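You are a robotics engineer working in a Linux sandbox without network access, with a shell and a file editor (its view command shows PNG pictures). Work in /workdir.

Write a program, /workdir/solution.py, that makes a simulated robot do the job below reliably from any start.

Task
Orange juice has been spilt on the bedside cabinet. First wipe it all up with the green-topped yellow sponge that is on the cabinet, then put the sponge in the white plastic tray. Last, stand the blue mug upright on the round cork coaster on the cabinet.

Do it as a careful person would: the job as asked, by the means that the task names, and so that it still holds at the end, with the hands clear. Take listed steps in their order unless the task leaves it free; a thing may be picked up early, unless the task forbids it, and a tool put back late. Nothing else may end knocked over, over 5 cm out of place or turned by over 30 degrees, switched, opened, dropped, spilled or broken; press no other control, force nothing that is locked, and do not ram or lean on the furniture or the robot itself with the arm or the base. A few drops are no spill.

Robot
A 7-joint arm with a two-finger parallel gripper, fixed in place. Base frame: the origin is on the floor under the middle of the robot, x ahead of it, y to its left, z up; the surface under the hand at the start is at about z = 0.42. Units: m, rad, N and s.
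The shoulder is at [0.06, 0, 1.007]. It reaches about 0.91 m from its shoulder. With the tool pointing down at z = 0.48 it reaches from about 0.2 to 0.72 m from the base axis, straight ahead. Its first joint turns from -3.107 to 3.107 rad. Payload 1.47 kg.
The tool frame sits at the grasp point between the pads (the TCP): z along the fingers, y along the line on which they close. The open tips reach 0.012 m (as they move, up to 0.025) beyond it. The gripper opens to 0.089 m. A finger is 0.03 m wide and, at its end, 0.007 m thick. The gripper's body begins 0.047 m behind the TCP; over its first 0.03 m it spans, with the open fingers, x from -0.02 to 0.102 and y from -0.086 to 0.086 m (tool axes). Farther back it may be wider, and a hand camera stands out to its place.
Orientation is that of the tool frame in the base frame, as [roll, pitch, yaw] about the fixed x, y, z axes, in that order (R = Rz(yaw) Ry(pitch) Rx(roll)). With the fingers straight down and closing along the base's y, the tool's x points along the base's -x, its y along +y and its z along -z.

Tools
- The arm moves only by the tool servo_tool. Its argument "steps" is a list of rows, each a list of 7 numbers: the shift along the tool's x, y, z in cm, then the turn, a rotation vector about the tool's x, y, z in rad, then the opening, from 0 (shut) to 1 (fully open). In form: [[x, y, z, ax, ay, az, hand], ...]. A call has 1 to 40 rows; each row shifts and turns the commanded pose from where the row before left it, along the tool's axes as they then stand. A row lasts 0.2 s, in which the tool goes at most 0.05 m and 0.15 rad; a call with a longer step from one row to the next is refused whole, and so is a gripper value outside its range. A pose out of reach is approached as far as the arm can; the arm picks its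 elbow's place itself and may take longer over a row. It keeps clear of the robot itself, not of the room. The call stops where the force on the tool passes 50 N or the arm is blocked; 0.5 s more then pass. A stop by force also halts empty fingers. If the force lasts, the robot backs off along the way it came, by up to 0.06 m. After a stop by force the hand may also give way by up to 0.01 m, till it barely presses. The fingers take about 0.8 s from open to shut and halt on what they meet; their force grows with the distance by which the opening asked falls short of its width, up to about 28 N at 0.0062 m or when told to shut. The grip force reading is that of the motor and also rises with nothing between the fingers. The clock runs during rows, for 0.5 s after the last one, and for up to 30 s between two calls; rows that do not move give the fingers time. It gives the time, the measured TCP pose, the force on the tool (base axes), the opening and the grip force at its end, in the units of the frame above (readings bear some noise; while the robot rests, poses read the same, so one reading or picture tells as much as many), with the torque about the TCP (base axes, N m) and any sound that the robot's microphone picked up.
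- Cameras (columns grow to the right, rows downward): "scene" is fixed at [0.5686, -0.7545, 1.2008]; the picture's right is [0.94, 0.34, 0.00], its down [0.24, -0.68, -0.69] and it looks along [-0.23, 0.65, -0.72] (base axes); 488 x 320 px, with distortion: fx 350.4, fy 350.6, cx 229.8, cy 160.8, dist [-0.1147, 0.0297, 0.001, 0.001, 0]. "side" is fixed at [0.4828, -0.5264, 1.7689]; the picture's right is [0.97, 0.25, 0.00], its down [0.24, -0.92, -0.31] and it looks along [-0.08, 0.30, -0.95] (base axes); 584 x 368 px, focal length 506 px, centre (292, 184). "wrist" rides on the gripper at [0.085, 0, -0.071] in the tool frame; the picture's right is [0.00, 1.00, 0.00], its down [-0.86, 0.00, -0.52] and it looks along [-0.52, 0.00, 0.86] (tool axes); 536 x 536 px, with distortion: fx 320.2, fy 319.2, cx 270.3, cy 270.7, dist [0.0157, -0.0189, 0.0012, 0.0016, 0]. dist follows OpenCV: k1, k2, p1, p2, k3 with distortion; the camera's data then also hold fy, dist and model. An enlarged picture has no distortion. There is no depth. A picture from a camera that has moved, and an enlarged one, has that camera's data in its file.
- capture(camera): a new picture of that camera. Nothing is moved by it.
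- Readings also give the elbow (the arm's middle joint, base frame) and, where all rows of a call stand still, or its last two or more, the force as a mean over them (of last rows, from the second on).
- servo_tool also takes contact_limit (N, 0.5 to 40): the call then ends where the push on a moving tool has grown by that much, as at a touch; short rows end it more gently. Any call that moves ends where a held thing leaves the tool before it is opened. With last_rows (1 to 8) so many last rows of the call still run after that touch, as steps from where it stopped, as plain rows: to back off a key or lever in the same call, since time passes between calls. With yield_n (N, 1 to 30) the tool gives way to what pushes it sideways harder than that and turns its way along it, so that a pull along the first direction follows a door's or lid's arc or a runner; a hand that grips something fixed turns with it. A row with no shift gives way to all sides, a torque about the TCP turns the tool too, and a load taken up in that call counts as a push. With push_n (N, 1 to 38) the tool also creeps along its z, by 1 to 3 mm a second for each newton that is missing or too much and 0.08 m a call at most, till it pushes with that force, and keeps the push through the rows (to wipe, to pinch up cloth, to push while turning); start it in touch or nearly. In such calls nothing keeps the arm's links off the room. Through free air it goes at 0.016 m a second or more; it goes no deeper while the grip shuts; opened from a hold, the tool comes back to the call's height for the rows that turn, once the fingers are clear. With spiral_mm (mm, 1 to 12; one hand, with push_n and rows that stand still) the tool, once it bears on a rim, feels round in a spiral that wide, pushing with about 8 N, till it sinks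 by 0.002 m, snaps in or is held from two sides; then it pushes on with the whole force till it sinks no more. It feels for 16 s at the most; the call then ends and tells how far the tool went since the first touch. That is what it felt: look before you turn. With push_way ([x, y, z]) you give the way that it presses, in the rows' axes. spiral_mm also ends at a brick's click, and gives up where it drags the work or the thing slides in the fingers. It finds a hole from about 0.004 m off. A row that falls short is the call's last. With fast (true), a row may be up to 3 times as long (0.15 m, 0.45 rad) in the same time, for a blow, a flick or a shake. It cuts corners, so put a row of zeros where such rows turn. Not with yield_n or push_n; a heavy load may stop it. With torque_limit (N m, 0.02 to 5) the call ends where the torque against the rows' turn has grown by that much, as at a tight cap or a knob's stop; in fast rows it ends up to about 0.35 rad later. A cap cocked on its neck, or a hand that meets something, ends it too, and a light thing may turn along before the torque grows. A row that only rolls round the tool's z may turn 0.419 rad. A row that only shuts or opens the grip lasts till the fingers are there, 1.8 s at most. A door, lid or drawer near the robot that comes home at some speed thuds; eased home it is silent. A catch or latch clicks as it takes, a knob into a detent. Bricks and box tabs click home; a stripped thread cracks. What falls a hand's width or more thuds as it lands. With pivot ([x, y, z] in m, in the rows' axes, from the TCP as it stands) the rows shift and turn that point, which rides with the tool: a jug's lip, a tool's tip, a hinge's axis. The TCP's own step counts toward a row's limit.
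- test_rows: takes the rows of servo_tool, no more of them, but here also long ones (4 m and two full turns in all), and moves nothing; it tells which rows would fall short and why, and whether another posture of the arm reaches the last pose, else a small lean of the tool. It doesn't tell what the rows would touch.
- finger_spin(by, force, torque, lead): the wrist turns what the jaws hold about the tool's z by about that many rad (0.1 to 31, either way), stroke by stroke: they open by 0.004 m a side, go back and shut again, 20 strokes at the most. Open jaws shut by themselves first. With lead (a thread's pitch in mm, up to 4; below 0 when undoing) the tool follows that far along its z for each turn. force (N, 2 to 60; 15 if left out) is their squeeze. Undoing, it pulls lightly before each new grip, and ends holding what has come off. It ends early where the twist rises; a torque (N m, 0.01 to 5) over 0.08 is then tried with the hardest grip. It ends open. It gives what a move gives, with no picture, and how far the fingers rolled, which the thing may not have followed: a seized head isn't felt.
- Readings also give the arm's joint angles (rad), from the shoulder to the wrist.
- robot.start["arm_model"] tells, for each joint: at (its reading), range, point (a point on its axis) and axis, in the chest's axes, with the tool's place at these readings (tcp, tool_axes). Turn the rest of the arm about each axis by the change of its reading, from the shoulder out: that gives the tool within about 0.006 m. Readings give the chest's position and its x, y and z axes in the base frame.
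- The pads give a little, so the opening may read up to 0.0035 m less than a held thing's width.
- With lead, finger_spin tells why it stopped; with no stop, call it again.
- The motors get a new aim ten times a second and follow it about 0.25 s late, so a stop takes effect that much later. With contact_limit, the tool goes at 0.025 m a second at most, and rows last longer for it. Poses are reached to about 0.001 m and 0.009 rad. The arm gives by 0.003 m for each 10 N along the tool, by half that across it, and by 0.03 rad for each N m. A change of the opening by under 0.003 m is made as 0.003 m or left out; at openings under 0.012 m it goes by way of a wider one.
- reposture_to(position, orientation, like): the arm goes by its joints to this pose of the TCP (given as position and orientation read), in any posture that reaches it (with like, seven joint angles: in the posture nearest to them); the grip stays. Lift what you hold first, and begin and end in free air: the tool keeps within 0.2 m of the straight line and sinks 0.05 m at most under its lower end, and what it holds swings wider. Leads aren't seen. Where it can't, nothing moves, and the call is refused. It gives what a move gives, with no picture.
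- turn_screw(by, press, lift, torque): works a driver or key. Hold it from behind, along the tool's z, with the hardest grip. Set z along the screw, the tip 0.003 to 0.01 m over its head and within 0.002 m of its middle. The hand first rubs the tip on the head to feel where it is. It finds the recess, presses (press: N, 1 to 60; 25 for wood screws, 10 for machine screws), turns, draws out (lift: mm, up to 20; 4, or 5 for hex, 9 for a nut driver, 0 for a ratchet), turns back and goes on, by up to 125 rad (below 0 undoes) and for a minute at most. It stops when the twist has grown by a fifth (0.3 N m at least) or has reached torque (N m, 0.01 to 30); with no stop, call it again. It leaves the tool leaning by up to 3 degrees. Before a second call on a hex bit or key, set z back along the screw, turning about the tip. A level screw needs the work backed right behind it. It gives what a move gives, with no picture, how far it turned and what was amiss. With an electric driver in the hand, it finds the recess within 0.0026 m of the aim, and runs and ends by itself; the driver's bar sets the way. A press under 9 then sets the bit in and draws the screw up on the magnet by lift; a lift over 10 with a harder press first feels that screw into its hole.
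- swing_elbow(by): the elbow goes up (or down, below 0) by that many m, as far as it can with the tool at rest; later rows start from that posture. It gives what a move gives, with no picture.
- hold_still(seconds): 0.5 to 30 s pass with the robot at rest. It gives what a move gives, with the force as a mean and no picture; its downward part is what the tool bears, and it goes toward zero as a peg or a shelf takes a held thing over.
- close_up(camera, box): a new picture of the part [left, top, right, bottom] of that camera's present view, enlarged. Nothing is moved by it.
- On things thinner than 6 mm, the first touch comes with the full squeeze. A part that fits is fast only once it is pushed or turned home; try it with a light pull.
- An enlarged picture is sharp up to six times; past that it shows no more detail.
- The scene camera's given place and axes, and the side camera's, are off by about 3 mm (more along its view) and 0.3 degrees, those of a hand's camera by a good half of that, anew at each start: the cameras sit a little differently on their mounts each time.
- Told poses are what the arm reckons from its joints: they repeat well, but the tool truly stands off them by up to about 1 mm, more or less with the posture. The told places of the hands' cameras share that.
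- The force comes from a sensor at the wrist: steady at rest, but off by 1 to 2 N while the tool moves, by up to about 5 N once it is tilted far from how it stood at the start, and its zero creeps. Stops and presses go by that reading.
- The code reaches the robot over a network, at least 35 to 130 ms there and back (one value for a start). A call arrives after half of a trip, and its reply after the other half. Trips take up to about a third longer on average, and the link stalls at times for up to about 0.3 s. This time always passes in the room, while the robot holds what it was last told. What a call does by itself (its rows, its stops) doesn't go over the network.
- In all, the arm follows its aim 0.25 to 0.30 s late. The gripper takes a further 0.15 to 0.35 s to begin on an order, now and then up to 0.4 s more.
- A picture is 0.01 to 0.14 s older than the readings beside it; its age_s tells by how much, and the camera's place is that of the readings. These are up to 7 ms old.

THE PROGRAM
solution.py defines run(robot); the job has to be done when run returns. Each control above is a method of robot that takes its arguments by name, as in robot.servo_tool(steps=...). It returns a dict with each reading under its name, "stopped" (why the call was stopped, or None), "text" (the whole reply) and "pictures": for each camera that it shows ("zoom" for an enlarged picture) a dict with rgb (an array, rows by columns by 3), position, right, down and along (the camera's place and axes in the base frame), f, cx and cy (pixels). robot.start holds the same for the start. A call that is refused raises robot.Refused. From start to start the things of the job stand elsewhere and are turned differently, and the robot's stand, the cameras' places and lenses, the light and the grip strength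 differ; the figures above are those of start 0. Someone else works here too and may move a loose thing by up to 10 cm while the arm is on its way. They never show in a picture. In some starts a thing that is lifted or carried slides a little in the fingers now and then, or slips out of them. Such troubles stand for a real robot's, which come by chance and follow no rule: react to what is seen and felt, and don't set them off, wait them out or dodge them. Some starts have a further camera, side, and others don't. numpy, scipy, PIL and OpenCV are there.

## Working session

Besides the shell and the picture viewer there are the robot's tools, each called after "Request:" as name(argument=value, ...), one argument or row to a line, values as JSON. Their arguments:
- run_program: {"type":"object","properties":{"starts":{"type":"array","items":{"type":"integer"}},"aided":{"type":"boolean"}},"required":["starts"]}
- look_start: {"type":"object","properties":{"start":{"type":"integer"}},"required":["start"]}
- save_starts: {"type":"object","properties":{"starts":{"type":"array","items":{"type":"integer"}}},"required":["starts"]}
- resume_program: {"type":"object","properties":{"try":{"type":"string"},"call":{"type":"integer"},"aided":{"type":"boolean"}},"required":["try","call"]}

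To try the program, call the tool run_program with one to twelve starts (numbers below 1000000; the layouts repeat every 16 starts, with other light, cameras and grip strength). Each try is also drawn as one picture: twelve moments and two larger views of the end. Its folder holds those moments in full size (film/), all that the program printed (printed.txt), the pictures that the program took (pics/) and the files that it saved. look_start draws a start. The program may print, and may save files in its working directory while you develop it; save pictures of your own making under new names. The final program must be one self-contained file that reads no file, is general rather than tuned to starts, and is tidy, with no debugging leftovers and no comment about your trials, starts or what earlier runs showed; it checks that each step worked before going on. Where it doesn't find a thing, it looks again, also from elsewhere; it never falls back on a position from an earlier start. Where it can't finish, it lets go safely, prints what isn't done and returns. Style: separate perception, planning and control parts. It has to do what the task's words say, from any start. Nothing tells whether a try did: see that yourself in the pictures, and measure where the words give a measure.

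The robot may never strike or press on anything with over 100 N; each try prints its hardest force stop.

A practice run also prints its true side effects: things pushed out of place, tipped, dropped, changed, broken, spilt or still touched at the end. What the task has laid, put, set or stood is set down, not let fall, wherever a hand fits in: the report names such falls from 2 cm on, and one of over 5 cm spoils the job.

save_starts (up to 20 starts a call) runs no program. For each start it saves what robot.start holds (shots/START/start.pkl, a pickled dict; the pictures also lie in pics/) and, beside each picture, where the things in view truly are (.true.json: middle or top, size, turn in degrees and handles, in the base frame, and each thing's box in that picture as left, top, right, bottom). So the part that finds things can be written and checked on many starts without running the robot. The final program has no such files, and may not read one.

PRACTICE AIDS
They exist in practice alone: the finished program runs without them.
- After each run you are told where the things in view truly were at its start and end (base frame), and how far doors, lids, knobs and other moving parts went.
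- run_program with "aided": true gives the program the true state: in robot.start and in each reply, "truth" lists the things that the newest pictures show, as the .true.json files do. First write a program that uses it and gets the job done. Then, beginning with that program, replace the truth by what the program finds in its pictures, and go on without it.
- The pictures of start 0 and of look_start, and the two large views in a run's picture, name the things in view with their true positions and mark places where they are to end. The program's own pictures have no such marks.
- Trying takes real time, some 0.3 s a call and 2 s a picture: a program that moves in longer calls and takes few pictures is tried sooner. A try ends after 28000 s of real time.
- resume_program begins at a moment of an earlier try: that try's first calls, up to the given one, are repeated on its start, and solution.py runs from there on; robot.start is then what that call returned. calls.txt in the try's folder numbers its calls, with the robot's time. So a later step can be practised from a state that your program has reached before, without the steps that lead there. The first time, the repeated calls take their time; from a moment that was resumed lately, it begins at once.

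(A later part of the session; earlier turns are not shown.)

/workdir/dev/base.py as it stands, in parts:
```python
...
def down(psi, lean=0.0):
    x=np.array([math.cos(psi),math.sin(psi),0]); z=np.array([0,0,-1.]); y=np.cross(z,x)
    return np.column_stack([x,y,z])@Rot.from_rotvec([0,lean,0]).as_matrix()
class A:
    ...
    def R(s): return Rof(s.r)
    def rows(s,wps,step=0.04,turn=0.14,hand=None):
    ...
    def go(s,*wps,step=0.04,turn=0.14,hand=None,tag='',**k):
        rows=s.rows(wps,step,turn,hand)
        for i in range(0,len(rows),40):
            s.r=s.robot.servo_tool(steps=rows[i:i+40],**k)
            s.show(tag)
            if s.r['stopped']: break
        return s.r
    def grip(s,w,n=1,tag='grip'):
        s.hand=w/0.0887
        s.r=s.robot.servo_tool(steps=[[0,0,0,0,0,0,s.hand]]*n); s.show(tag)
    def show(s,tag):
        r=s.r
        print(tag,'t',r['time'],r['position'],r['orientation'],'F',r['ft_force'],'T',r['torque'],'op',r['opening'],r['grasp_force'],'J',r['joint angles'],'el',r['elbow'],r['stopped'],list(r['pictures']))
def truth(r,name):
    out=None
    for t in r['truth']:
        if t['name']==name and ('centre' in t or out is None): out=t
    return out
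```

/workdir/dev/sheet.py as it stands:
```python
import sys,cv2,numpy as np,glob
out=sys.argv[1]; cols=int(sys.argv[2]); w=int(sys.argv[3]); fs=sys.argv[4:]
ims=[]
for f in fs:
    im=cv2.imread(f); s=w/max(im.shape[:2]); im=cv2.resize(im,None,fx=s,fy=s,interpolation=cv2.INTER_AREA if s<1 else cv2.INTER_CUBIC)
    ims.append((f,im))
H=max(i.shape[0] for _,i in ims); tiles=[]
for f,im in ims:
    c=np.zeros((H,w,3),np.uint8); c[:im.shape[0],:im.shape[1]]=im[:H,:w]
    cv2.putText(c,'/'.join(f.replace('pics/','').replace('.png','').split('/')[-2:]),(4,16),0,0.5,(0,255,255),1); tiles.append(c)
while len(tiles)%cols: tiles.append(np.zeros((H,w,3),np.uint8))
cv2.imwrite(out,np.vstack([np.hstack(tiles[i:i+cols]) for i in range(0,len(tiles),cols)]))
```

View /workdir/dev/o.png

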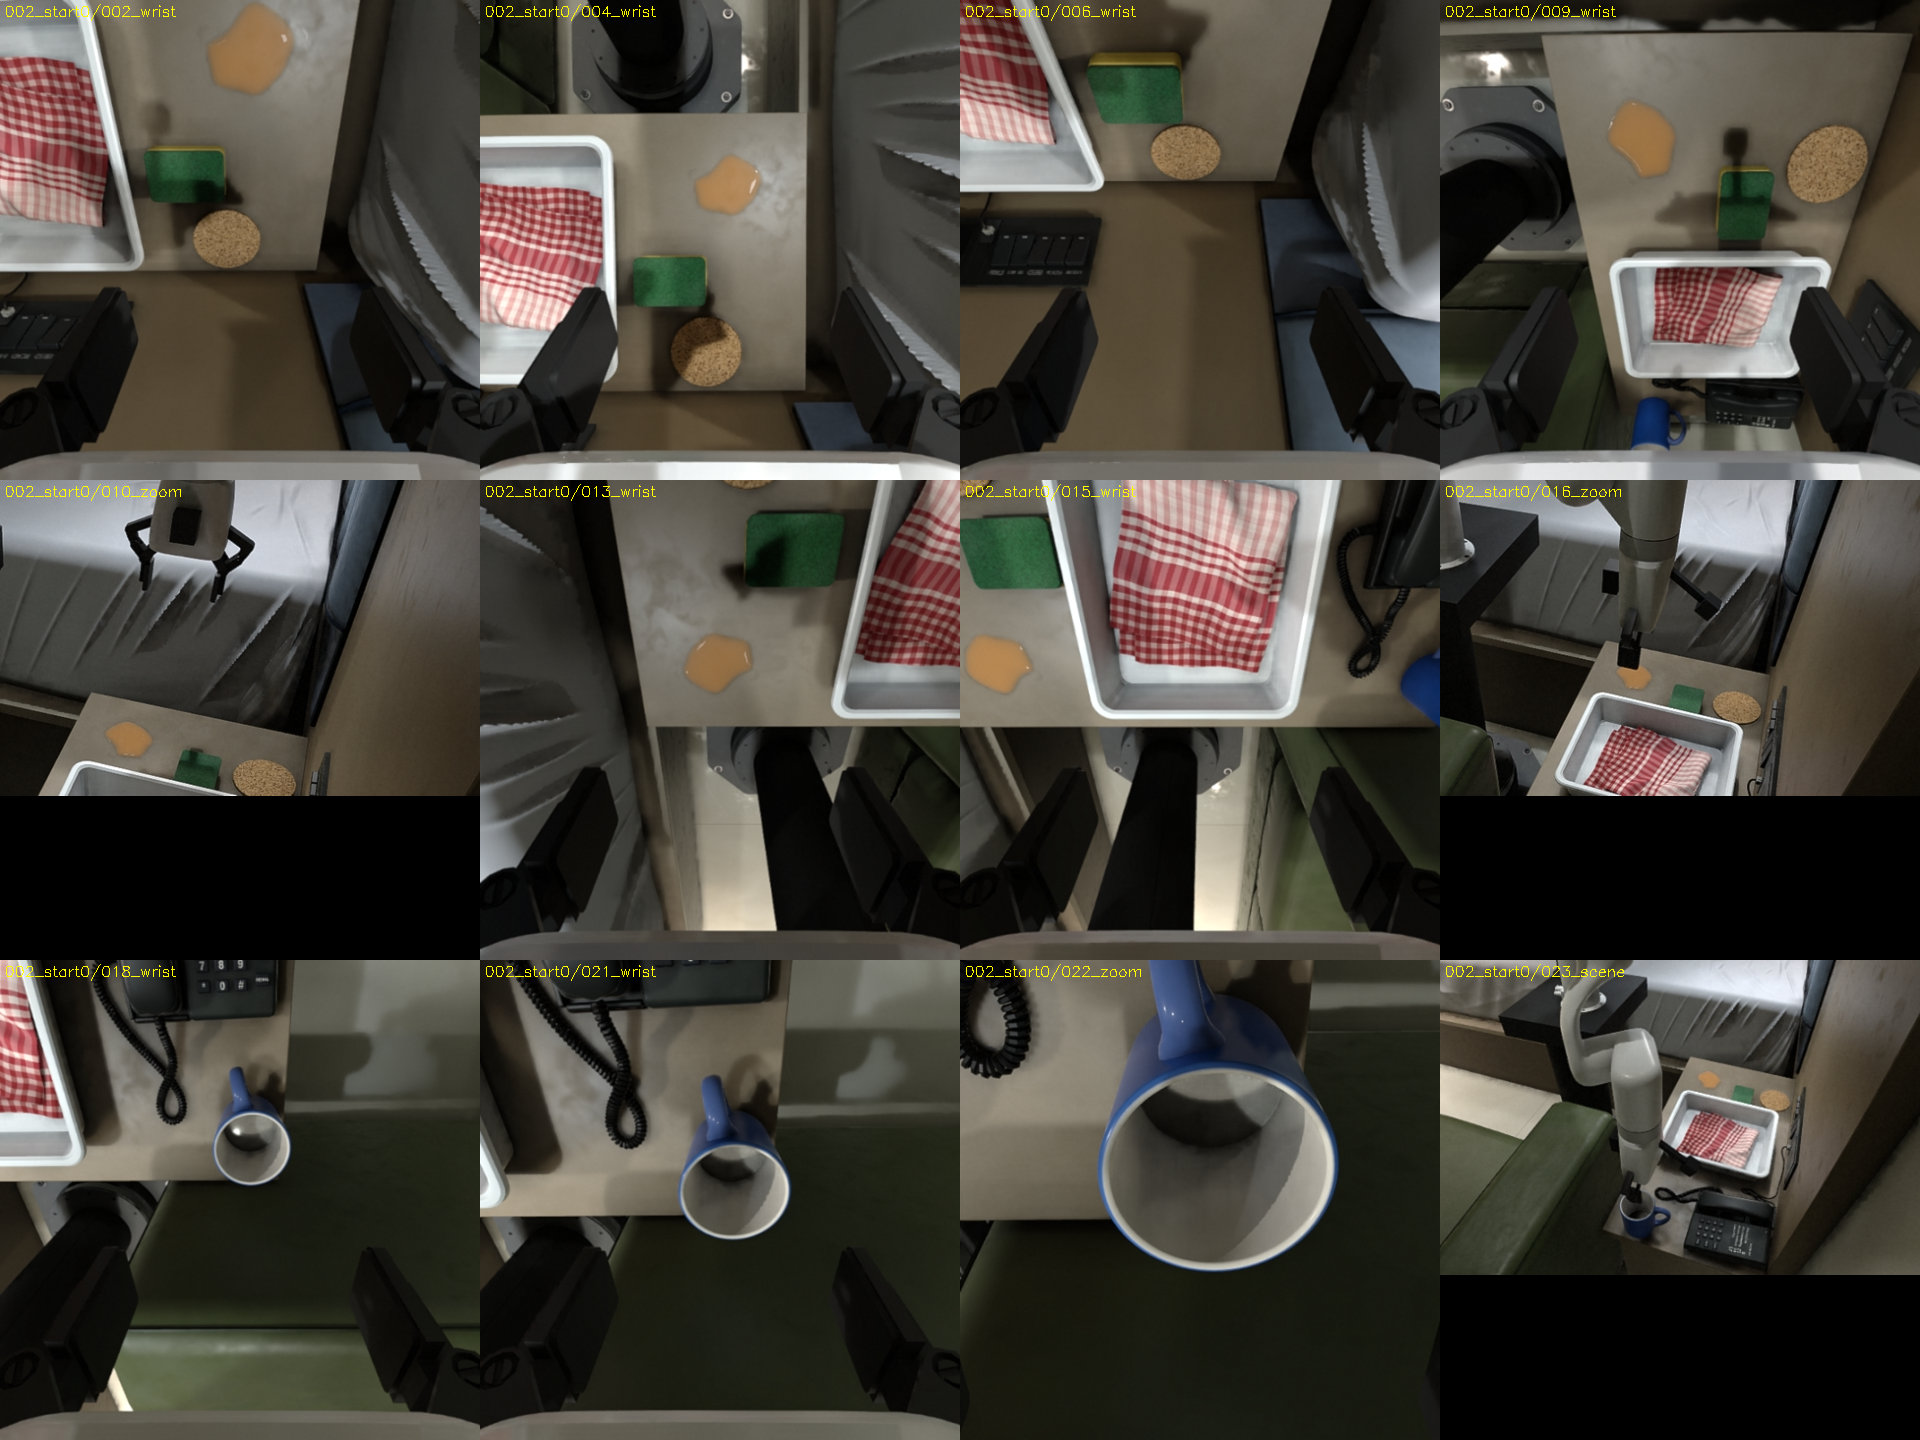

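View /workdir/runs/002_start0/film.png

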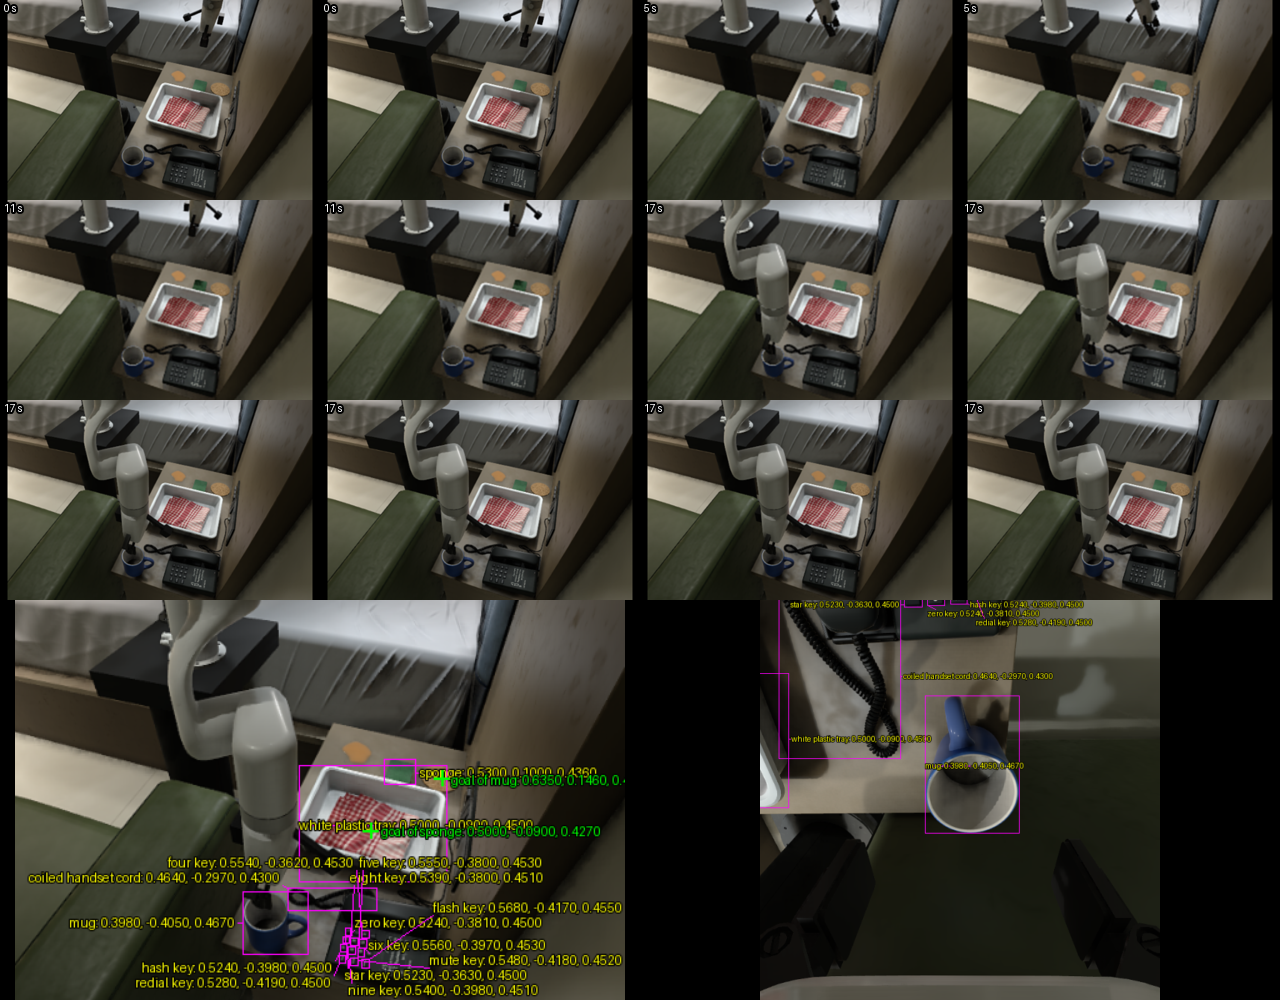

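```bash
cd /workdir; cat dev/base.py > solution.py; cat >> solution.py <<'E'
def run(robot):
    a=A(robot)
    sc=robot.start['pictures']['scene']
    # hand square to the scene camera
    p=np.array([0.47,-0.2,0.62])
    d=p-sc['position']; az=math.atan2(d[1],d[0])
    def shot():
        c=a.p-a.R[:,2]*0.12-sc['position']
        u=sc['cx']+sc['f']*(c@sc['right'])/(c@sc['along']); v=sc['cy']+sc['f']*(c@sc['down'])/(c@sc['along'])
        robot.close_up(camera='scene',box=[int(max(0,u-122)),int(max(0,v-80)),int(u+122),int(max(0,v-80)+160)])
    a.go((p,down(az+math.pi/2)))
    a.go((p,down(az+math.pi/2)))
    shot()
    a.grip(0.05); shot()
    a.grip(0.0887)
    a.go((p,down(az))); a.go((p,down(az))); shot()
    a.grip(0.05); shot()
    a.grip(0.0887)
    a.go(([0.45,0.1,0.72],down(math.pi)))
    a.go(([0.5,0.2,0.72],down(math.pi,-0.3))); robot.capture(camera='wrist')
    a.go(([0.5,0.1,0.62],down(math.pi,-0.3))); robot.capture(camera='wrist')
    a.go(([0.5,0.2,0.82],down(math.pi,-0.3))); robot.capture(camera='wrist')
E
cat > dev/geo.py <<'E'
import numpy as np, cv2, json
def load(f):
    f=f.replace('.png','')
    c=json.load(open(f+'.json')); c['rgb']=cv2.imread(f+'.png')[:,:,::-1].copy(); return c
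def KD(c):
    return np.array([[c['f'],0,c['cx']],[0,c.get('fy',c['f']),c['cy']],[0,0,1.]]), np.array(c.get('dist',[0]*5),float)
def Rc(c): return np.array([c['right'],c['down'],c['along']],float)
def proj(c,P):
    P=np.atleast_2d(np.array(P,float)); K,D=KD(c); q=(P-np.array(c['position']))@Rc(c).T
    return cv2.projectPoints(q,np.zeros(3),np.zeros(3),K,D)[0].reshape(-1,2)
def rays(c,uv):
    K,D=KD(c); n=cv2.undistortPoints(np.array(uv,float).reshape(-1,1,2),K,D).reshape(-1,2)
    return np.c_[n,np.ones(len(n))]@Rc(c)
def onplane(c,uv,p0,n):
    r=rays(c,uv); o=np.array(c['position']); n=np.array(n,float); t=((np.array(p0)-o)@n)/(r@n); return o+r*t[:,None]
def tri(*obs):
    A=np.zeros((3,3));b=np.zeros(3)
    for c,uv in obs:
        r=rays(c,[uv])[0]; r/=np.linalg.norm(r); M=np.eye(3)-np.outer(r,r); A+=M; b+=M@np.array(c['position'])
    return np.linalg.solve(A,b)
def ortho(c,o,ex,ey,w,h,res,grid=None):
    i,j=np.meshgrid(np.arange(w),np.arange(h))
    P=np.array(o)+i.reshape(-1,1)*res*np.array(ex)+j.reshape(-1,1)*res*np.array(ey)
    uv=proj(c,P).reshape(h,w,2).astype(np.float32)
    return cv2.remap(c['rgb'],uv[...,0],uv[...,1],cv2.INTER_CUBIC)
E
```

```text
(no output)
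```

Request:
run_program(
  starts=[0],
)

```text
start 0: the program ran to its end; ended at 22 s after 19 calls; force stops 0; side effects: sponge was laid on the spill, not wiped over it; picture: runs/003_start0/film.png
truly, at the start (base frame, m): sponge middle [0.53, 0.1, 0.436]; white plastic tray middle [0.5, -0.09, 0.45], turned -90.0 degrees; mug middle [0.398, -0.405, 0.467], turned 13.0 degrees; coaster top [0.635, 0.146, 0.426], turned 97.0 degrees; room light switch middle [0.687, 0.0, 0.553], turned to 7.0 degrees (shut -7.0, open 7.0); sofa light switch middle [0.687, -0.025, 0.553], turned to 7.0 degrees (shut -7.0, open 7.0); bed light switch middle [0.687, -0.051, 0.553], turned to 7.0 degrees (shut -7.0, open 7.0); reading light switch middle [0.687, -0.076, 0.553], turned to -7.0 degrees (shut -7.0, open 7.0); coaster middle [0.635, 0.146, 0.423], turned 97.0 degrees; fan switch middle [0.687, -0.102, 0.553], turned to -7.0 degrees (shut -7.0, open 7.0); checked cloth middle [0.506, -0.096, 0.429], its own corners [[0.418, 0.008, 0.427], [0.409, -0.011, 0.429], [0.461, 0.008, 0.426], [0.453, 0.014, 0.432]], 26% lying open; telephone line plug middle [0.686, -0.134, 0.523], turned -90.0 degrees
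truly, at the end (base frame, m): sponge middle [0.53, 0.1, 0.436]; white plastic tray middle [0.5, -0.09, 0.45], turned -90.0 degrees; mug middle [0.398, -0.405, 0.467], turned 13.0 degrees; coaster top [0.635, 0.146, 0.426], turned 97.0 degrees; room light switch middle [0.687, 0.0, 0.553], turned to 7.0 degrees (shut -7.0, open 7.0); sofa light switch middle [0.687, -0.025, 0.553], turned to 7.0 degrees (shut -7.0, open 7.0); bed light switch middle [0.687, -0.051, 0.553], turned to 7.0 degrees (shut -7.0, open 7.0); coaster middle [0.635, 0.146, 0.423], turned 97.0 degrees; reading light switch middle [0.687, -0.076, 0.553], turned to -7.0 degrees (shut -7.0, open 7.0); fan switch middle [0.687, -0.102, 0.553], turned to -7.0 degrees (shut -7.0, open 7.0)
truly, parts that move: room light switch turns from -7 (shut) to 7 (open) degrees: 7 at the start, 7 to 7 on the way, 7 at the end; sofa light switch turns from -7 (shut) to 7 (open) degrees: 7 at the start, 7 to 7 on the way, 7 at the end; bed light switch turns from -7 (shut) to 7 (open) degrees: 7 at the start, 7 to 7 on the way, 7 at the end; reading light switch turns from -7 (shut) to 7 (open) degrees: -7 at the start, -7 to -7 on the way, -7 at the end; fan switch turns from -7 (shut) to 7 (open) degrees: -7 at the start, -7 to -7 on the way, -7 at the end; star key slides from 0 (shut) to 2 (open) mm: -0 at the start, -0 to -0 on the way, -0 at the end; four key slides from 0 (shut) to 2 (open) mm: -0 at the start, -0 to -0 on the way, -0 at the end; one key slides from 0 (shut) to 2 (open) mm: -0 at the start, -0 to -0 on the way, -0 at the end
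 t 3.2 [0.4705, -0.1982, 0.6206] [-3.141, -0.002, -2.967] F [0.1, 0.0, -0.1] T [-0.01, 0.02, -0.01] op 0.0887 0.1 J [-1.052, 0.866, 0.499, 2.114, -1.047, 0.436, -3.023] el [0.2069, -0.207, 1.162] None []
 t 4.7 [0.4692, -0.2011, 0.6193] [-3.141, -0.002, -2.969] F [-0.1, -0.1, -0.1] T [0.01, -0.02, 0.0] op 0.0887 0.0 J [-1.058, 0.869, 0.497, 2.11, -1.049, 0.435, -3.03] el [0.2061, -0.2088, 1.161] None []
grip t 6.1 [0.4696, -0.2019, 0.6192] [-3.141, -0.002, -2.969] F [-0.1, -0.1, 0.0] T [0.02, -0.02, 0.0] op 0.05 0.1 J [-1.059, 0.871, 0.497, 2.108, -1.047, 0.436, -3.033] el [0.2061, -0.2088, 1.161] None []
grip t 7.6 [0.4697, -0.2019, 0.6193] [-3.141, -0.002, -2.969] F [-0.1, -0.1, 0.0] T [0.01, -0.02, 0.0] op 0.0887 0.0 J [-1.059, 0.871, 0.497, 2.108, -1.047, 0.436, -3.033] el [0.2061, -0.2088, 1.161] None []
 t 10.6 [0.4693, -0.2002, 0.6211] [3.137, 0.0, 1.754] F [0.0, -0.1, -0.2] T [0.02, 0.0, 0.0] op 0.0887 0.1 J [-0.791, 0.775, 0.246, 2.166, -0.674, 0.269, -1.71] el [0.239, -0.162, 1.1808] None []
 t 11.4 [0.4702, -0.1992, 0.6198] [3.136, 0.0, 1.745] F [-0.2, -0.1, -0.1] T [0.01, -0.02, 0.01] op 0.0887 0.0 J [-0.784, 0.778, 0.243, 2.164, -0.672, 0.267, -1.7] el [0.2401, -0.162, 1.1803] None []
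grip t 12.8 [0.47, -0.1994, 0.6199] [-3.141, 0.0, 1.745] F [0.0, 0.0, -0.1] T [0.0, 0.01, 0.0] op 0.05 0.1 J [-0.782, 0.778, 0.243, 2.162, -0.67, 0.274, -1.7] el [0.241, -0.162, 1.1799] None []
grip t 14.2 [0.47, -0.1994, 0.6199] [-3.141, 0.0, 1.745] F [0.1, -0.1, 0.0] T [0.01, 0.01, 0.0] op 0.0887 0.1 J [-0.782, 0.778, 0.243, 2.162, -0.67, 0.274, -1.7] el [0.241, -0.162, 1.1799] None []
 t 16.8 [0.4499, 0.1002, 0.7207] [-3.138, 0.004, -3.14] F [-0.1, 0.1, 0.0] T [0.01, -0.02, 0.0] op 0.0887 0.2 J [-0.616, 0.489, 0.768, 2.436, -0.812, 0.471, -2.3] el [0.2199, -0.069, 1.2481] None []
 t 18.0 [0.5014, 0.1989, 0.719] [3.138, 0.296, 3.135] F [0.2, -0.1, -0.7] T [0.0, -0.01, 0.01] op 0.0887 0.0 J [-0.127, 0.543, 0.478, 2.267, -1.314, 0.323, -1.627] el [0.2533, -0.0, 1.2343] None []
 t 19.6 [0.4987, 0.1006, 0.62] [3.14, 0.3, 3.142] F [0.3, 0.3, -0.3] T [-0.02, 0.02, 0.0] op 0.0887 0.0 J [-0.222, 0.803, 0.304, 2.15, -1.997, 0.225, -1.206] el [0.3029, -0.039, 1.1748] None []
 t 21.5 [0.5001, 0.1997, 0.8198] [-3.141, 0.3, 3.142] F [0.0, -0.2, -0.8] T [0.01, -0.03, 0.01] op 0.0887 0.1 J [-0.314, 0.229, 0.73, 2.381, -0.731, 0.398, -2.107] el [0.1701, 0.0007, 1.2829] None []
```

```bash
cd /workdir; ls runs/003_start0/pics/*.png; cat > dev/hand.py <<'E'
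import sys; sys.path.insert(0,'dev')
from geo import *; import glob, math
fs=sorted(glob.glob('runs/003_start0/pics/*zoom.png'))
poses=[([0.4697,-0.2019,0.6193],-2.969)]*2+[([0.47,-0.1994,0.6199],1.745)]*2
out=[]
for k,(f,(p,psi)) in enumerate(zip(fs,poses)):
    c=load(f); x=np.array([math.cos(psi),math.sin(psi),0]); z=np.array([0,0,-1.]); y=np.cross(z,x)
    ex=-x if k<2 else y
    res=0.0006; W=450;H=600
    im=ortho(c,np.array(p)-ex*W/2*res-z*0.32,ex,z,W,H,res)
    im=(255*(im/255.)**0.6).astype(np.uint8)
    for g in range(-12,13,2):
        X=int(W/2+g*0.01/res); cv2.line(im,(X,0),(X,H),(255,255,0) if g==0 else (0,200,0),1); cv2.putText(im,str(g),(X,12),0,0.35,(255,255,0))
    for g in range(-2,32,2):
        Y=int((0.32-g*0.01)/res); cv2.line(im,(0,Y),(15,Y),(255,255,0),1); cv2.putText(im,str(g),(15,Y+4),0,0.35,(255,255,0))
    out.append(im[:,:,::-1])
cv2.imwrite('dev/o.png',np.hstack(out))
E
python3 dev/hand.py; python3 dev/sheet.py dev/o2.png 3 536 $(ls runs/003_start0/pics/*wrist.png | grep -v 000_)
```

```text
runs/003_start0/pics/000_scene.png
runs/003_start0/pics/000_side.png
runs/003_start0/pics/000_wrist.png
runs/003_start0/pics/003_zoom.png
runs/003_start0/pics/006_zoom.png
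runs/003_start0/pics/011_zoom.png
runs/003_start0/pics/013_zoom.png
runs/003_start0/pics/018_wrist.png
runs/003_start0/pics/020_wrist.png
runs/003_start0/pics/022_wrist.png
```

View /workdir/dev/o.png

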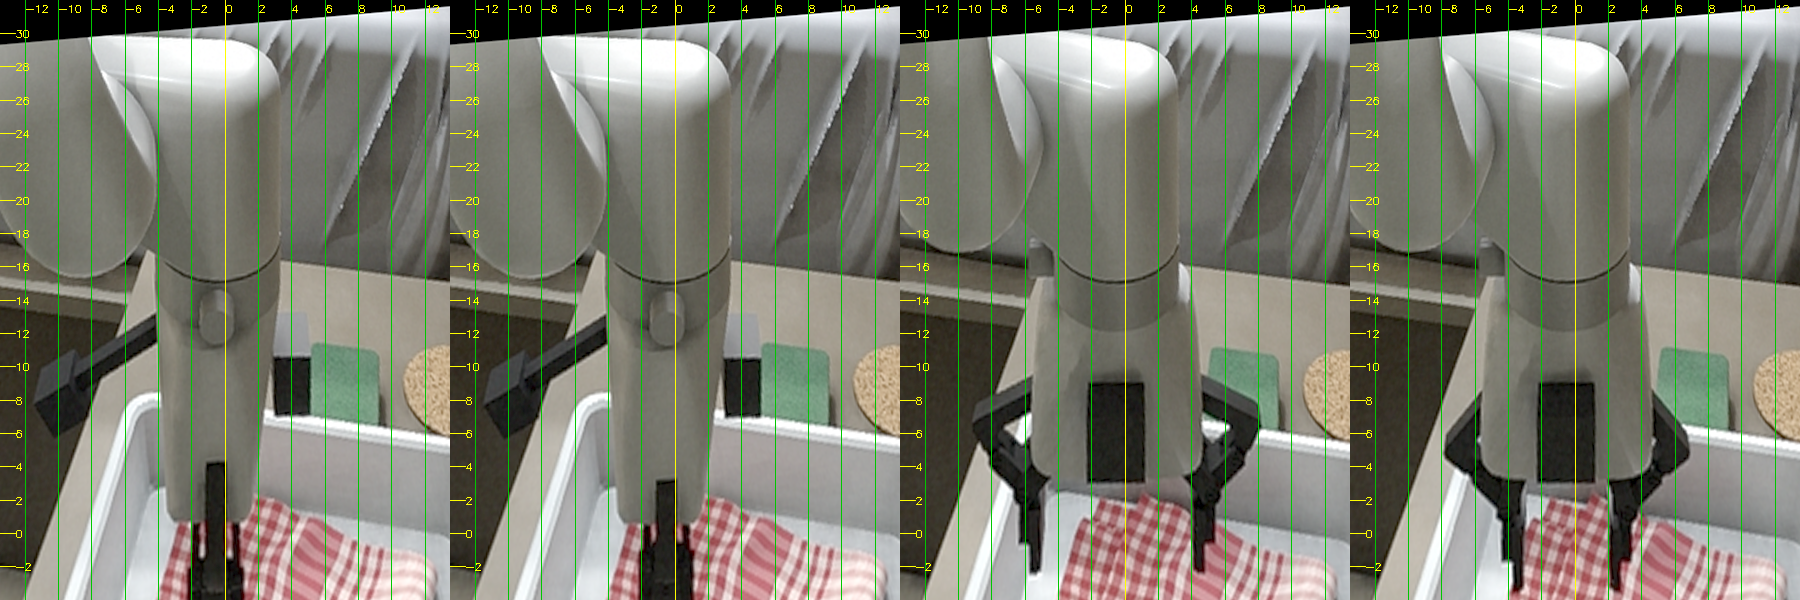

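View /workdir/dev/o2.png

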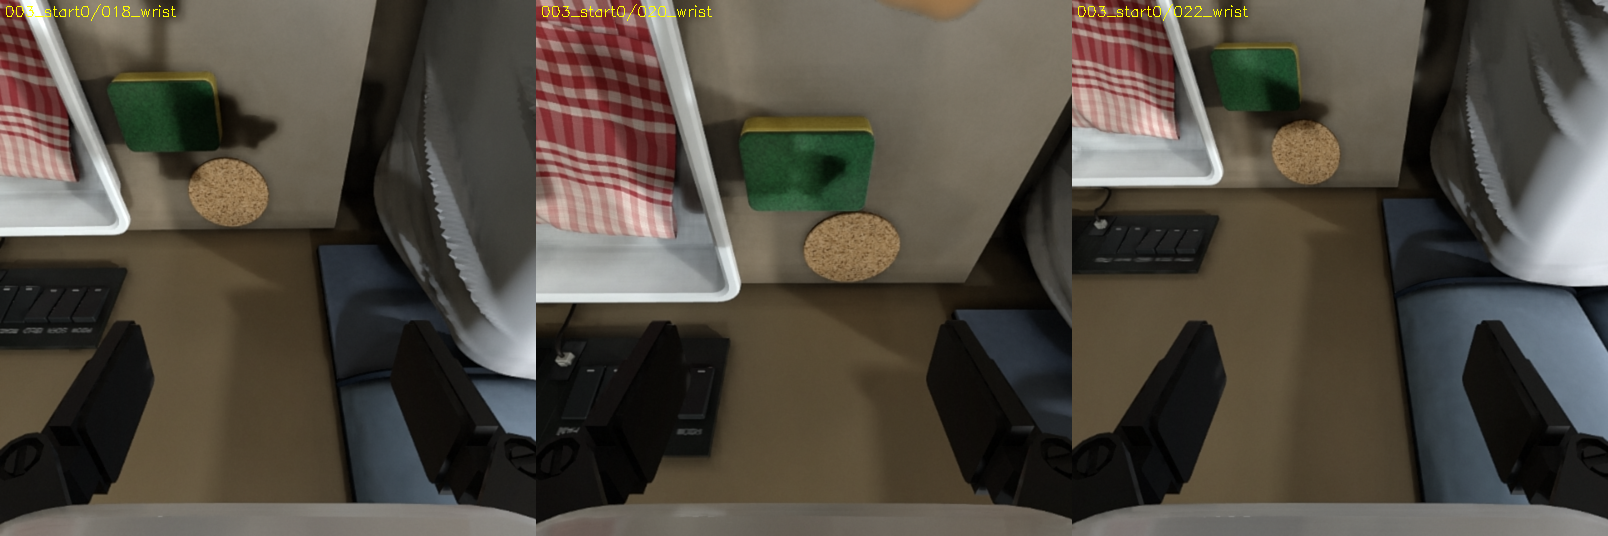

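```bash
cd /workdir; cat > dev/t.py <<'E'
import sys; sys.path.insert(0,'dev')
from geo import *
np.set_printoptions(precision=4,suppress=True)
a,b,c=[load(f'runs/003_start0/pics/{n}_wrist') for n in ('018','020','022')]
print('cab corner',tri((a,(336,228)),(b,(429,283)),(c,(326,187))), onplane(a,[(336,228)],[0,0,.42],[0,0,1]))
print('headboard',tri((a,(319,245)),(b,(418,311)),(c,(311,199))))
print('seam',tri((a,(338,385)),(c,(323,293))))
print('panel',tri((a,(127,268)),(b,(195,338)),(c,(147,215))))
print('panel top',tri((b,(176,456)),(c,(128,273))))
d=load('runs/002_start0/pics/004_wrist'); s=536/480
print('front corner',onplane(d,[((807-480)*s,113*s),((807-480)*s,390*s)],[0,0,.42],[0,0,1]))
d=load('runs/002_start0/pics/018_wrist')
print('phone end',onplane(d,[(292*s,20*s),(0*s,220*s)],[0,0,.42],[0,0,1]))
# stereo depth for the bed and sofa
def dense(c1,c2,xs,ys,zs):
    g=lambda c:cv2.cvtColor(c['rgb'],cv2.COLOR_RGB2GRAY).astype(np.float32)
    return
ims=[]
for f in ['runs/002_start0/pics/004_wrist','runs/002_start0/pics/018_wrist','shots/0/pics/000_side','shots/0/pics/000_scene']:
    c=load(f); im=ortho(c,[0.1,-0.6,0.42],[0,1,0],[1,0,0],750,430,0.0015); im=(255*(im/255.)**0.6).astype(np.uint8)
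    for y in np.arange(-0.6,0.55,0.1): X=int((y+0.6)/0.0015); cv2.line(im,(X,0),(X,8),(255,255,0)); cv2.putText(im,'%.1f'%y,(X,20),0,0.4,(255,255,0))
    for x in np.arange(0.2,0.75,0.1): Y=int((x-0.1)/0.0015); cv2.line(im,(0,Y),(8,Y),(255,255,0)); cv2.putText(im,'%.1f'%x,(10,Y),0,0.4,(255,255,0))
    ims.append(im[:,:,::-1])
cv2.imwrite('dev/o.png',np.vstack([np.hstack(ims[:2]),np.hstack(ims[2:])]))
E
python3 dev/t.py
```

```text
cab corner [0.6937 0.2917 0.4169] [[0.6913 0.2921 0.42  ]]
headboard [0.6843 0.262  0.4626]
seam [0.6712 0.2573 0.6507]
panel [0.689  0.0229 0.4937]
panel top [0.6961 0.023  0.5993]
front corner [[0.2981 0.2894 0.42  ]
 [0.6893 0.2926 0.42  ]]
phone end [[ 0.5303 -0.4503  0.42  ]
 [ 0.3019 -0.0489  0.42  ]]
```

View /workdir/dev/o.png

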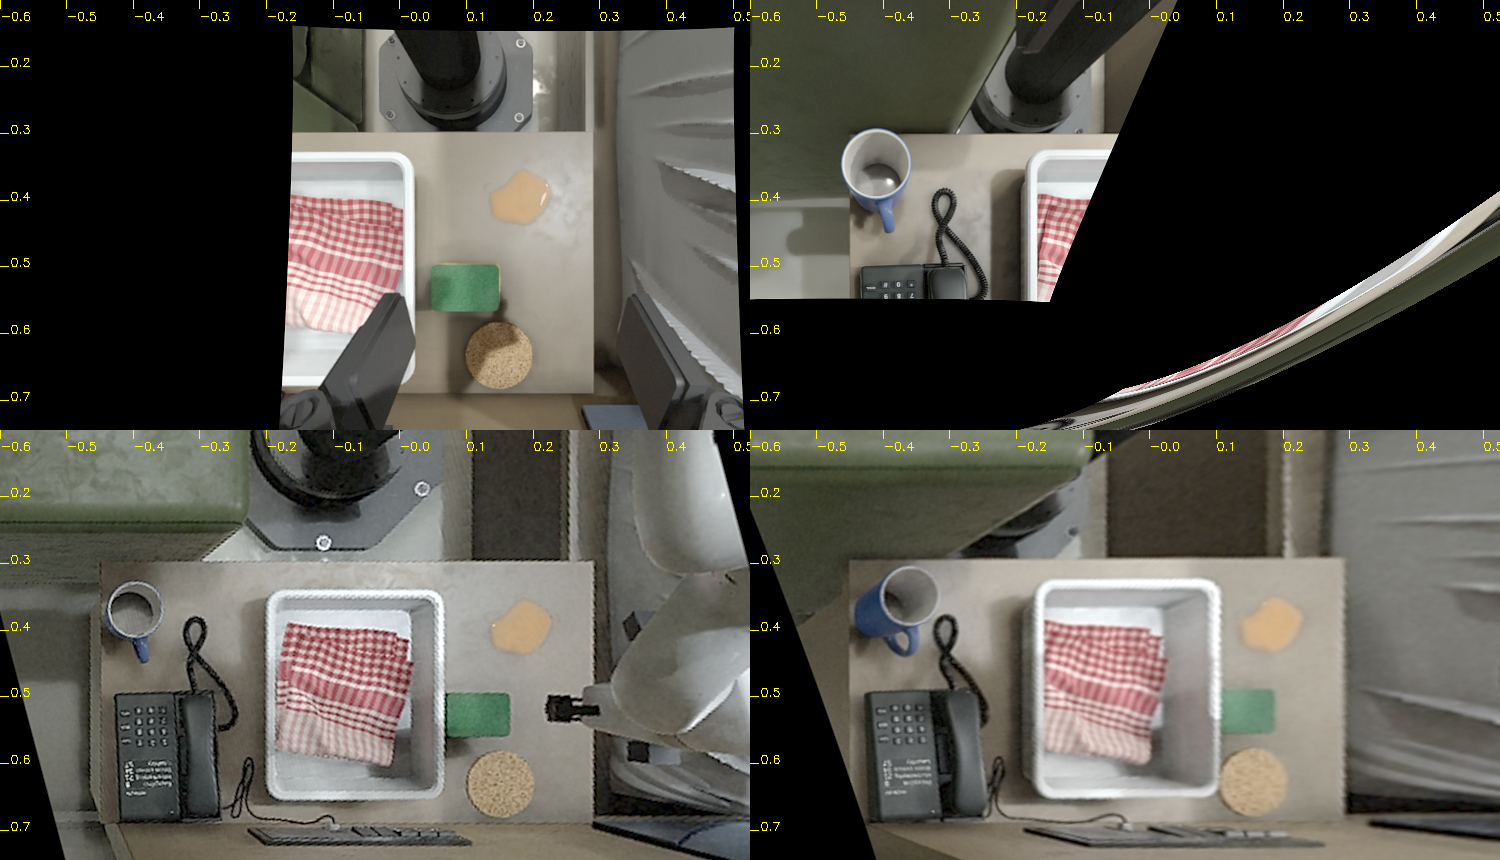

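```bash
cd /workdir; python3 - <<'E'
s=open('dev/base.py').read()
s=s.replace("        rows=s.rows(wps,step,turn,hand)\n","        rows=s.rows(wps,step,turn,hand)+[[0,0,0,0,0,0,s.hand]]*k.pop('still',1)\n")
s=s.replace("""r['position'],r['orientation'],'F',r['ft_force'],'T',r['torque'],'op',r['opening'],r['grasp_force'],'J',r['joint angles'],'el',r['elbow'],r['stopped'],list(r['pictures']))""","""r['position'],'F',r['ft_force'],'T',r['torque'],'op',r['opening'],r['grasp_force'],r['stopped'],{k:v for k,v in r.items() if k not in STD})""")
s+='''
STD=['stopped', 'text', 'time', 'position', 'orientation', 'ft_force', 'torque', 'opening', 'grasp_force', 'joint angles', 'elbow', "joints allow a turn about the tool's z of", 'chest position', 'chest axes', 'truth', 'pictures']
def zoom(robot,cam,P,half=40):
    sc=robot.start['pictures'][cam] if robot.start['pictures'] else None
    c=np.array(P)-sc['position']
    u=sc['cx']+sc['f']*(c@sc['right'])/(c@sc['along']); v=sc['cy']+sc['f']*(c@sc['down'])/(c@sc['along'])
    return robot.close_up(camera=cam,box=[int(max(0,u-half*1.5)),int(max(0,v-half)),int(u+half*1.5),int(max(0,v-half)+2*half)])
'''
open('dev/base.py','w').write(s)
E
cat dev/base.py > solution.py; cat >> solution.py <<'E'
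def run(robot):
    a=A(robot)
    sp=np.array(truth(robot.start,'sponge')['centre'])
    R=down(math.pi/2)
    def see(tag):
        r=robot.capture(camera='wrist'); t=truth(r,'sponge'); print(tag,t and (t['centre'],t['corners'],t['top_z']))
    a.go(([sp[0],sp[1],0.6],R)); see('above')
    a.go(([sp[0],sp[1],0.452],R),step=0.02); see('down')
    for w in (0.06,0.05,0.045,0.04): a.grip(w)
    see('grip')
    a.go(([sp[0],sp[1],0.55],R),step=0.02); see('lift'); zoom(robot,'scene',a.p)
    R=down(math.pi)
    a.go(([0.47,0.18,0.55],R)); see('over')
    a.go(([0.49,0.18,0.47],R))
    a.go(([0.49,0.18,0.44],R),contact_limit=2,tag='touch',step=0.003,still=0); see('touch')
    a.go((a.p,R),push_n=5,still=4,tag='push'); see('push'); zoom(robot,'scene',a.p)
    p=a.p
    a.go(([0.40,0.18,p[2]],R),push_n=5,step=0.01,tag='wipe'); see('w1')
    p=a.p
    a.go(([0.34,0.18,p[2]],R),push_n=5,step=0.01,tag='wipe'); see('w2'); zoom(robot,'scene',a.p)
    a.go(([0.34,0.18,0.55],R)); see('up')
    a.go(([0.45,0.18,0.62],R)); see('look');zoom(robot,'scene',[0.4,0.18,0.42])
E
```

```text
(no output)
```

Request:
run_program(
  starts=[0],
  aided=true,
)

```text
start 0: the program ran to its end; ended at 30 s after 30 calls; force stops 0; side effects: sponge is still touched; picture: runs/004_start0/film.png
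truly, at the start (base frame, m): sponge middle [0.53, 0.1, 0.436]; white plastic tray middle [0.5, -0.09, 0.45], turned -90.0 degrees; mug middle [0.398, -0.405, 0.467], turned 13.0 degrees; coaster top [0.635, 0.146, 0.426], turned 97.0 degrees; room light switch middle [0.687, 0.0, 0.553], turned to 7.0 degrees (shut -7.0, open 7.0); sofa light switch middle [0.687, -0.025, 0.553], turned to 7.0 degrees (shut -7.0, open 7.0); bed light switch middle [0.687, -0.051, 0.553], turned to 7.0 degrees (shut -7.0, open 7.0); reading light switch middle [0.687, -0.076, 0.553], turned to -7.0 degrees (shut -7.0, open 7.0); coaster middle [0.635, 0.146, 0.423], turned 97.0 degrees; fan switch middle [0.687, -0.102, 0.553], turned to -7.0 degrees (shut -7.0, open 7.0); checked cloth middle [0.506, -0.096, 0.429], its own corners [[0.418, 0.008, 0.427], [0.409, -0.011, 0.429], [0.461, 0.008, 0.426], [0.453, 0.014, 0.432]], 26% lying open; telephone line plug middle [0.686, -0.134, 0.523], turned -90.0 degrees
truly, at the end (base frame, m): sponge middle [0.449, 0.181, 0.597]; white plastic tray middle [0.5, -0.09, 0.45], turned -90.0 degrees; mug middle [0.398, -0.405, 0.467], turned 13.0 degrees; coaster top [0.635, 0.146, 0.426], turned 97.0 degrees; coaster middle [0.635, 0.146, 0.423], turned 97.0 degrees; room light switch middle [0.687, 0.0, 0.553], turned to 7.0 degrees (shut -7.0, open 7.0); sofa light switch middle [0.687, -0.025, 0.553], turned to 7.0 degrees (shut -7.0, open 7.0); checked cloth middle [0.506, -0.096, 0.429], its own corners [[0.418, 0.008, 0.427], [0.409, -0.011, 0.429], [0.461, 0.008, 0.426], [0.453, 0.014, 0.432]], 26% lying open; bed light switch middle [0.687, -0.051, 0.553], turned to 7.0 degrees (shut -7.0, open 7.0); reading light switch middle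 [0.687, -0.076, 0.553], turned to -7.0 degrees (shut -7.0, open 7.0); fan switch middle [0.687, -0.102, 0.553], turned to -7.0 degrees (shut -7.0, open 7.0)
truly, parts that move: room light switch turns from -7 (shut) to 7 (open) degrees: 7 at the start, 7 to 7 on the way, 7 at the end; sofa light switch turns from -7 (shut) to 7 (open) degrees: 7 at the start, 7 to 7 on the way, 7 at the end; bed light switch turns from -7 (shut) to 7 (open) degrees: 7 at the start, 7 to 7 on the way, 7 at the end; reading light switch turns from -7 (shut) to 7 (open) degrees: -7 at the start, -7 to -7 on the way, -7 at the end; fan switch turns from -7 (shut) to 7 (open) degrees: -7 at the start, -7 to -7 on the way, -7 at the end; upper bedside drawer slides from 0 (shut) to 260 (open) mm: 0 at the start, 0 to 0 on the way, 0 at the end; lower bedside drawer slides from 0 (shut) to 260 (open) mm: 0 at the start, 0 to 0 on the way, 0 at the end
ean force': [-0.45, -0.14, 4.37]}
grip t 11.5 [0.5315, 0.0996, 0.4543] F [-0.6, -0.2, 5.2] T [0.03, 0.0, 0.0] op 0.0423 9.9 None {'mean force': [-0.45, -0.14, 4.79]}
grip ([0.531, 0.1, 0.436], [[0.562, 0.057, 0.423], [0.562, 0.143, 0.423], [0.501, 0.143, 0.424], [0.501, 0.057, 0.424]], 0.452)
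 t 13.4 [0.5293, 0.0994, 0.5476] F [-0.2, -0.1, -0.3] T [0.02, -0.02, 0.0] op 0.0417 7.5 None {}
lift ([0.529, 0.1, 0.524], [[0.561, 0.058, 0.512], [0.56, 0.143, 0.512], [0.497, 0.142, 0.513], [0.497, 0.057, 0.513]], 0.543)
 t 16.7 [0.4704, 0.1812, 0.5499] F [0.2, -0.2, -0.4] T [0.03, 0.03, -0.01] op 0.0417 7.5 None {}
over ([0.47, 0.181, 0.526], [[0.512, 0.15, 0.515], [0.512, 0.213, 0.515], [0.427, 0.213, 0.514], [0.427, 0.149, 0.515]], 0.545)
 t 18.1 [0.4901, 0.1796, 0.4701] F [-0.1, 0.0, -0.1] T [0.0, -0.02, 0.0] op 0.0417 7.6 None {}
touch t 19.8 [0.4911, 0.1795, 0.4606] F [0.3, -0.1, 0.3] T [0.0, 0.01, 0.0] op 0.0417 7.4 stopped in row 6: the force on the tool changed by as much as was asked; the commanded pose now lies on the row's line, as far along as the tool got {'stopped in row 6': "the force on the tool changed by as much as was asked; the commanded pose now lies on the row's line, as far along as the tool got"}
touch ([0.491, 0.18, 0.438], [[0.534, 0.149, 0.426], [0.533, 0.212, 0.426], [0.447, 0.211, 0.426], [0.448, 0.148, 0.426]], 0.456)
push t 21.5 [0.4904, 0.1798, 0.4571] F [0.7, -0.4, 3.3] T [0.0, 0.0, 0.0] op 0.042 9.1 None {'mean force': [0.58, -0.38, 2.95]}
push ([0.49, 0.18, 0.437], [[0.534, 0.149, 0.424], [0.533, 0.211, 0.424], [0.447, 0.21, 0.424], [0.448, 0.148, 0.424]], 0.453)
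wipe t 24.4 [0.4025, 0.1802, 0.4549] F [2.8, 0.5, 4.4] T [0.0, -0.05, 0.0] op 0.042 9.0 None {}
w1 ([0.404, 0.18, 0.436], [[0.447, 0.15, 0.424], [0.446, 0.211, 0.424], [0.36, 0.21, 0.439], [0.361, 0.15, 0.448]], 0.452)
wipe t 26.7 [0.3409, 0.18, 0.454] F [3.3, 0.1, 4.9] T [0.01, -0.06, 0.0] op 0.0423 9.3 None {}
w2 ([0.342, 0.18, 0.436], [[0.386, 0.15, 0.424], [0.385, 0.211, 0.424], [0.299, 0.21, 0.448], [0.3, 0.15, 0.448]], 0.453)
 t 28.2 [0.3376, 0.1798, 0.5485] F [0.4, -0.1, -0.4] T [0.01, 0.07, 0.0] op 0.0417 7.3 None {}
up ([0.337, 0.18, 0.525], [[0.379, 0.149, 0.513], [0.379, 0.212, 0.513], [0.294, 0.211, 0.513], [0.294, 0.148, 0.514]], 0.544)
 t 29.8 [0.4497, 0.1803, 0.6206] F [-0.3, 0.0, -0.2] T [0.0, -0.04, 0.0] op 0.0417 7.5 None {}
look ([0.449, 0.181, 0.597], [[0.492, 0.149, 0.585], [0.491, 0.213, 0.585], [0.406, 0.212, 0.585], [0.407, 0.149, 0.585]], 0.615)
```

```bash
cd /workdir; head -9 runs/004_start0/printed.txt; python3 dev/sheet.py dev/o.png 5 380 $(ls runs/004_start0/pics/*.png | grep -v 000_)
```

```text
 t 3.2 [0.5304, 0.1002, 0.5998] F [0.1, -0.1, -0.1] T [0.01, 0.02, 0.01] op 0.0887 0.1 None {}
above ([0.53, 0.1, 0.436], [[0.56, 0.055, 0.423], [0.56, 0.145, 0.423], [0.5, 0.145, 0.423], [0.5, 0.055, 0.449]], 0.452)
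 t 5.7 [0.53, 0.0992, 0.452] F [0.0, 0.2, -0.3] T [-0.02, -0.01, 0.01] op 0.0887 0.0 None {}
down ([0.53, 0.1, 0.436], [[0.56, 0.055, 0.423], [0.56, 0.145, 0.423], [0.5, 0.145, 0.423], [0.5, 0.055, 0.449]], 0.452)
grip t 7.1 [0.5308, 0.0993, 0.453] F [-0.1, 0.0, 1.3] T [0.0, -0.01, 0.01] op 0.0609 2.9 None {'mean force': [-0.18, -0.09, 0.53]}
grip t 8.4 [0.5309, 0.0994, 0.454] F [-0.2, -0.1, 3.7] T [0.01, 0.03, 0.01] op 0.05 7.8 None {'mean force': [-0.22, -0.15, 2.74]}
grip t 10.4 [0.5314, 0.0995, 0.4551] F [-0.4, -0.1, 3.3] T [0.01, 0.0, 0.0] op 0.0432 5.3 None {'mean force': [-0.45, -0.14, 4.37]}
grip t 11.5 [0.5315, 0.0996, 0.4543] F [-0.6, -0.2, 5.2] T [0.03, 0.0, 0.0] op 0.0423 9.9 None {'mean force': [-0.45, -0.14, 4.79]}
grip ([0.531, 0.1, 0.436], [[0.562, 0.057, 0.423], [0.562, 0.143, 0.423], [0.501, 0.143, 0.424], [0.501, 0.057, 0.424]], 0.452)
```

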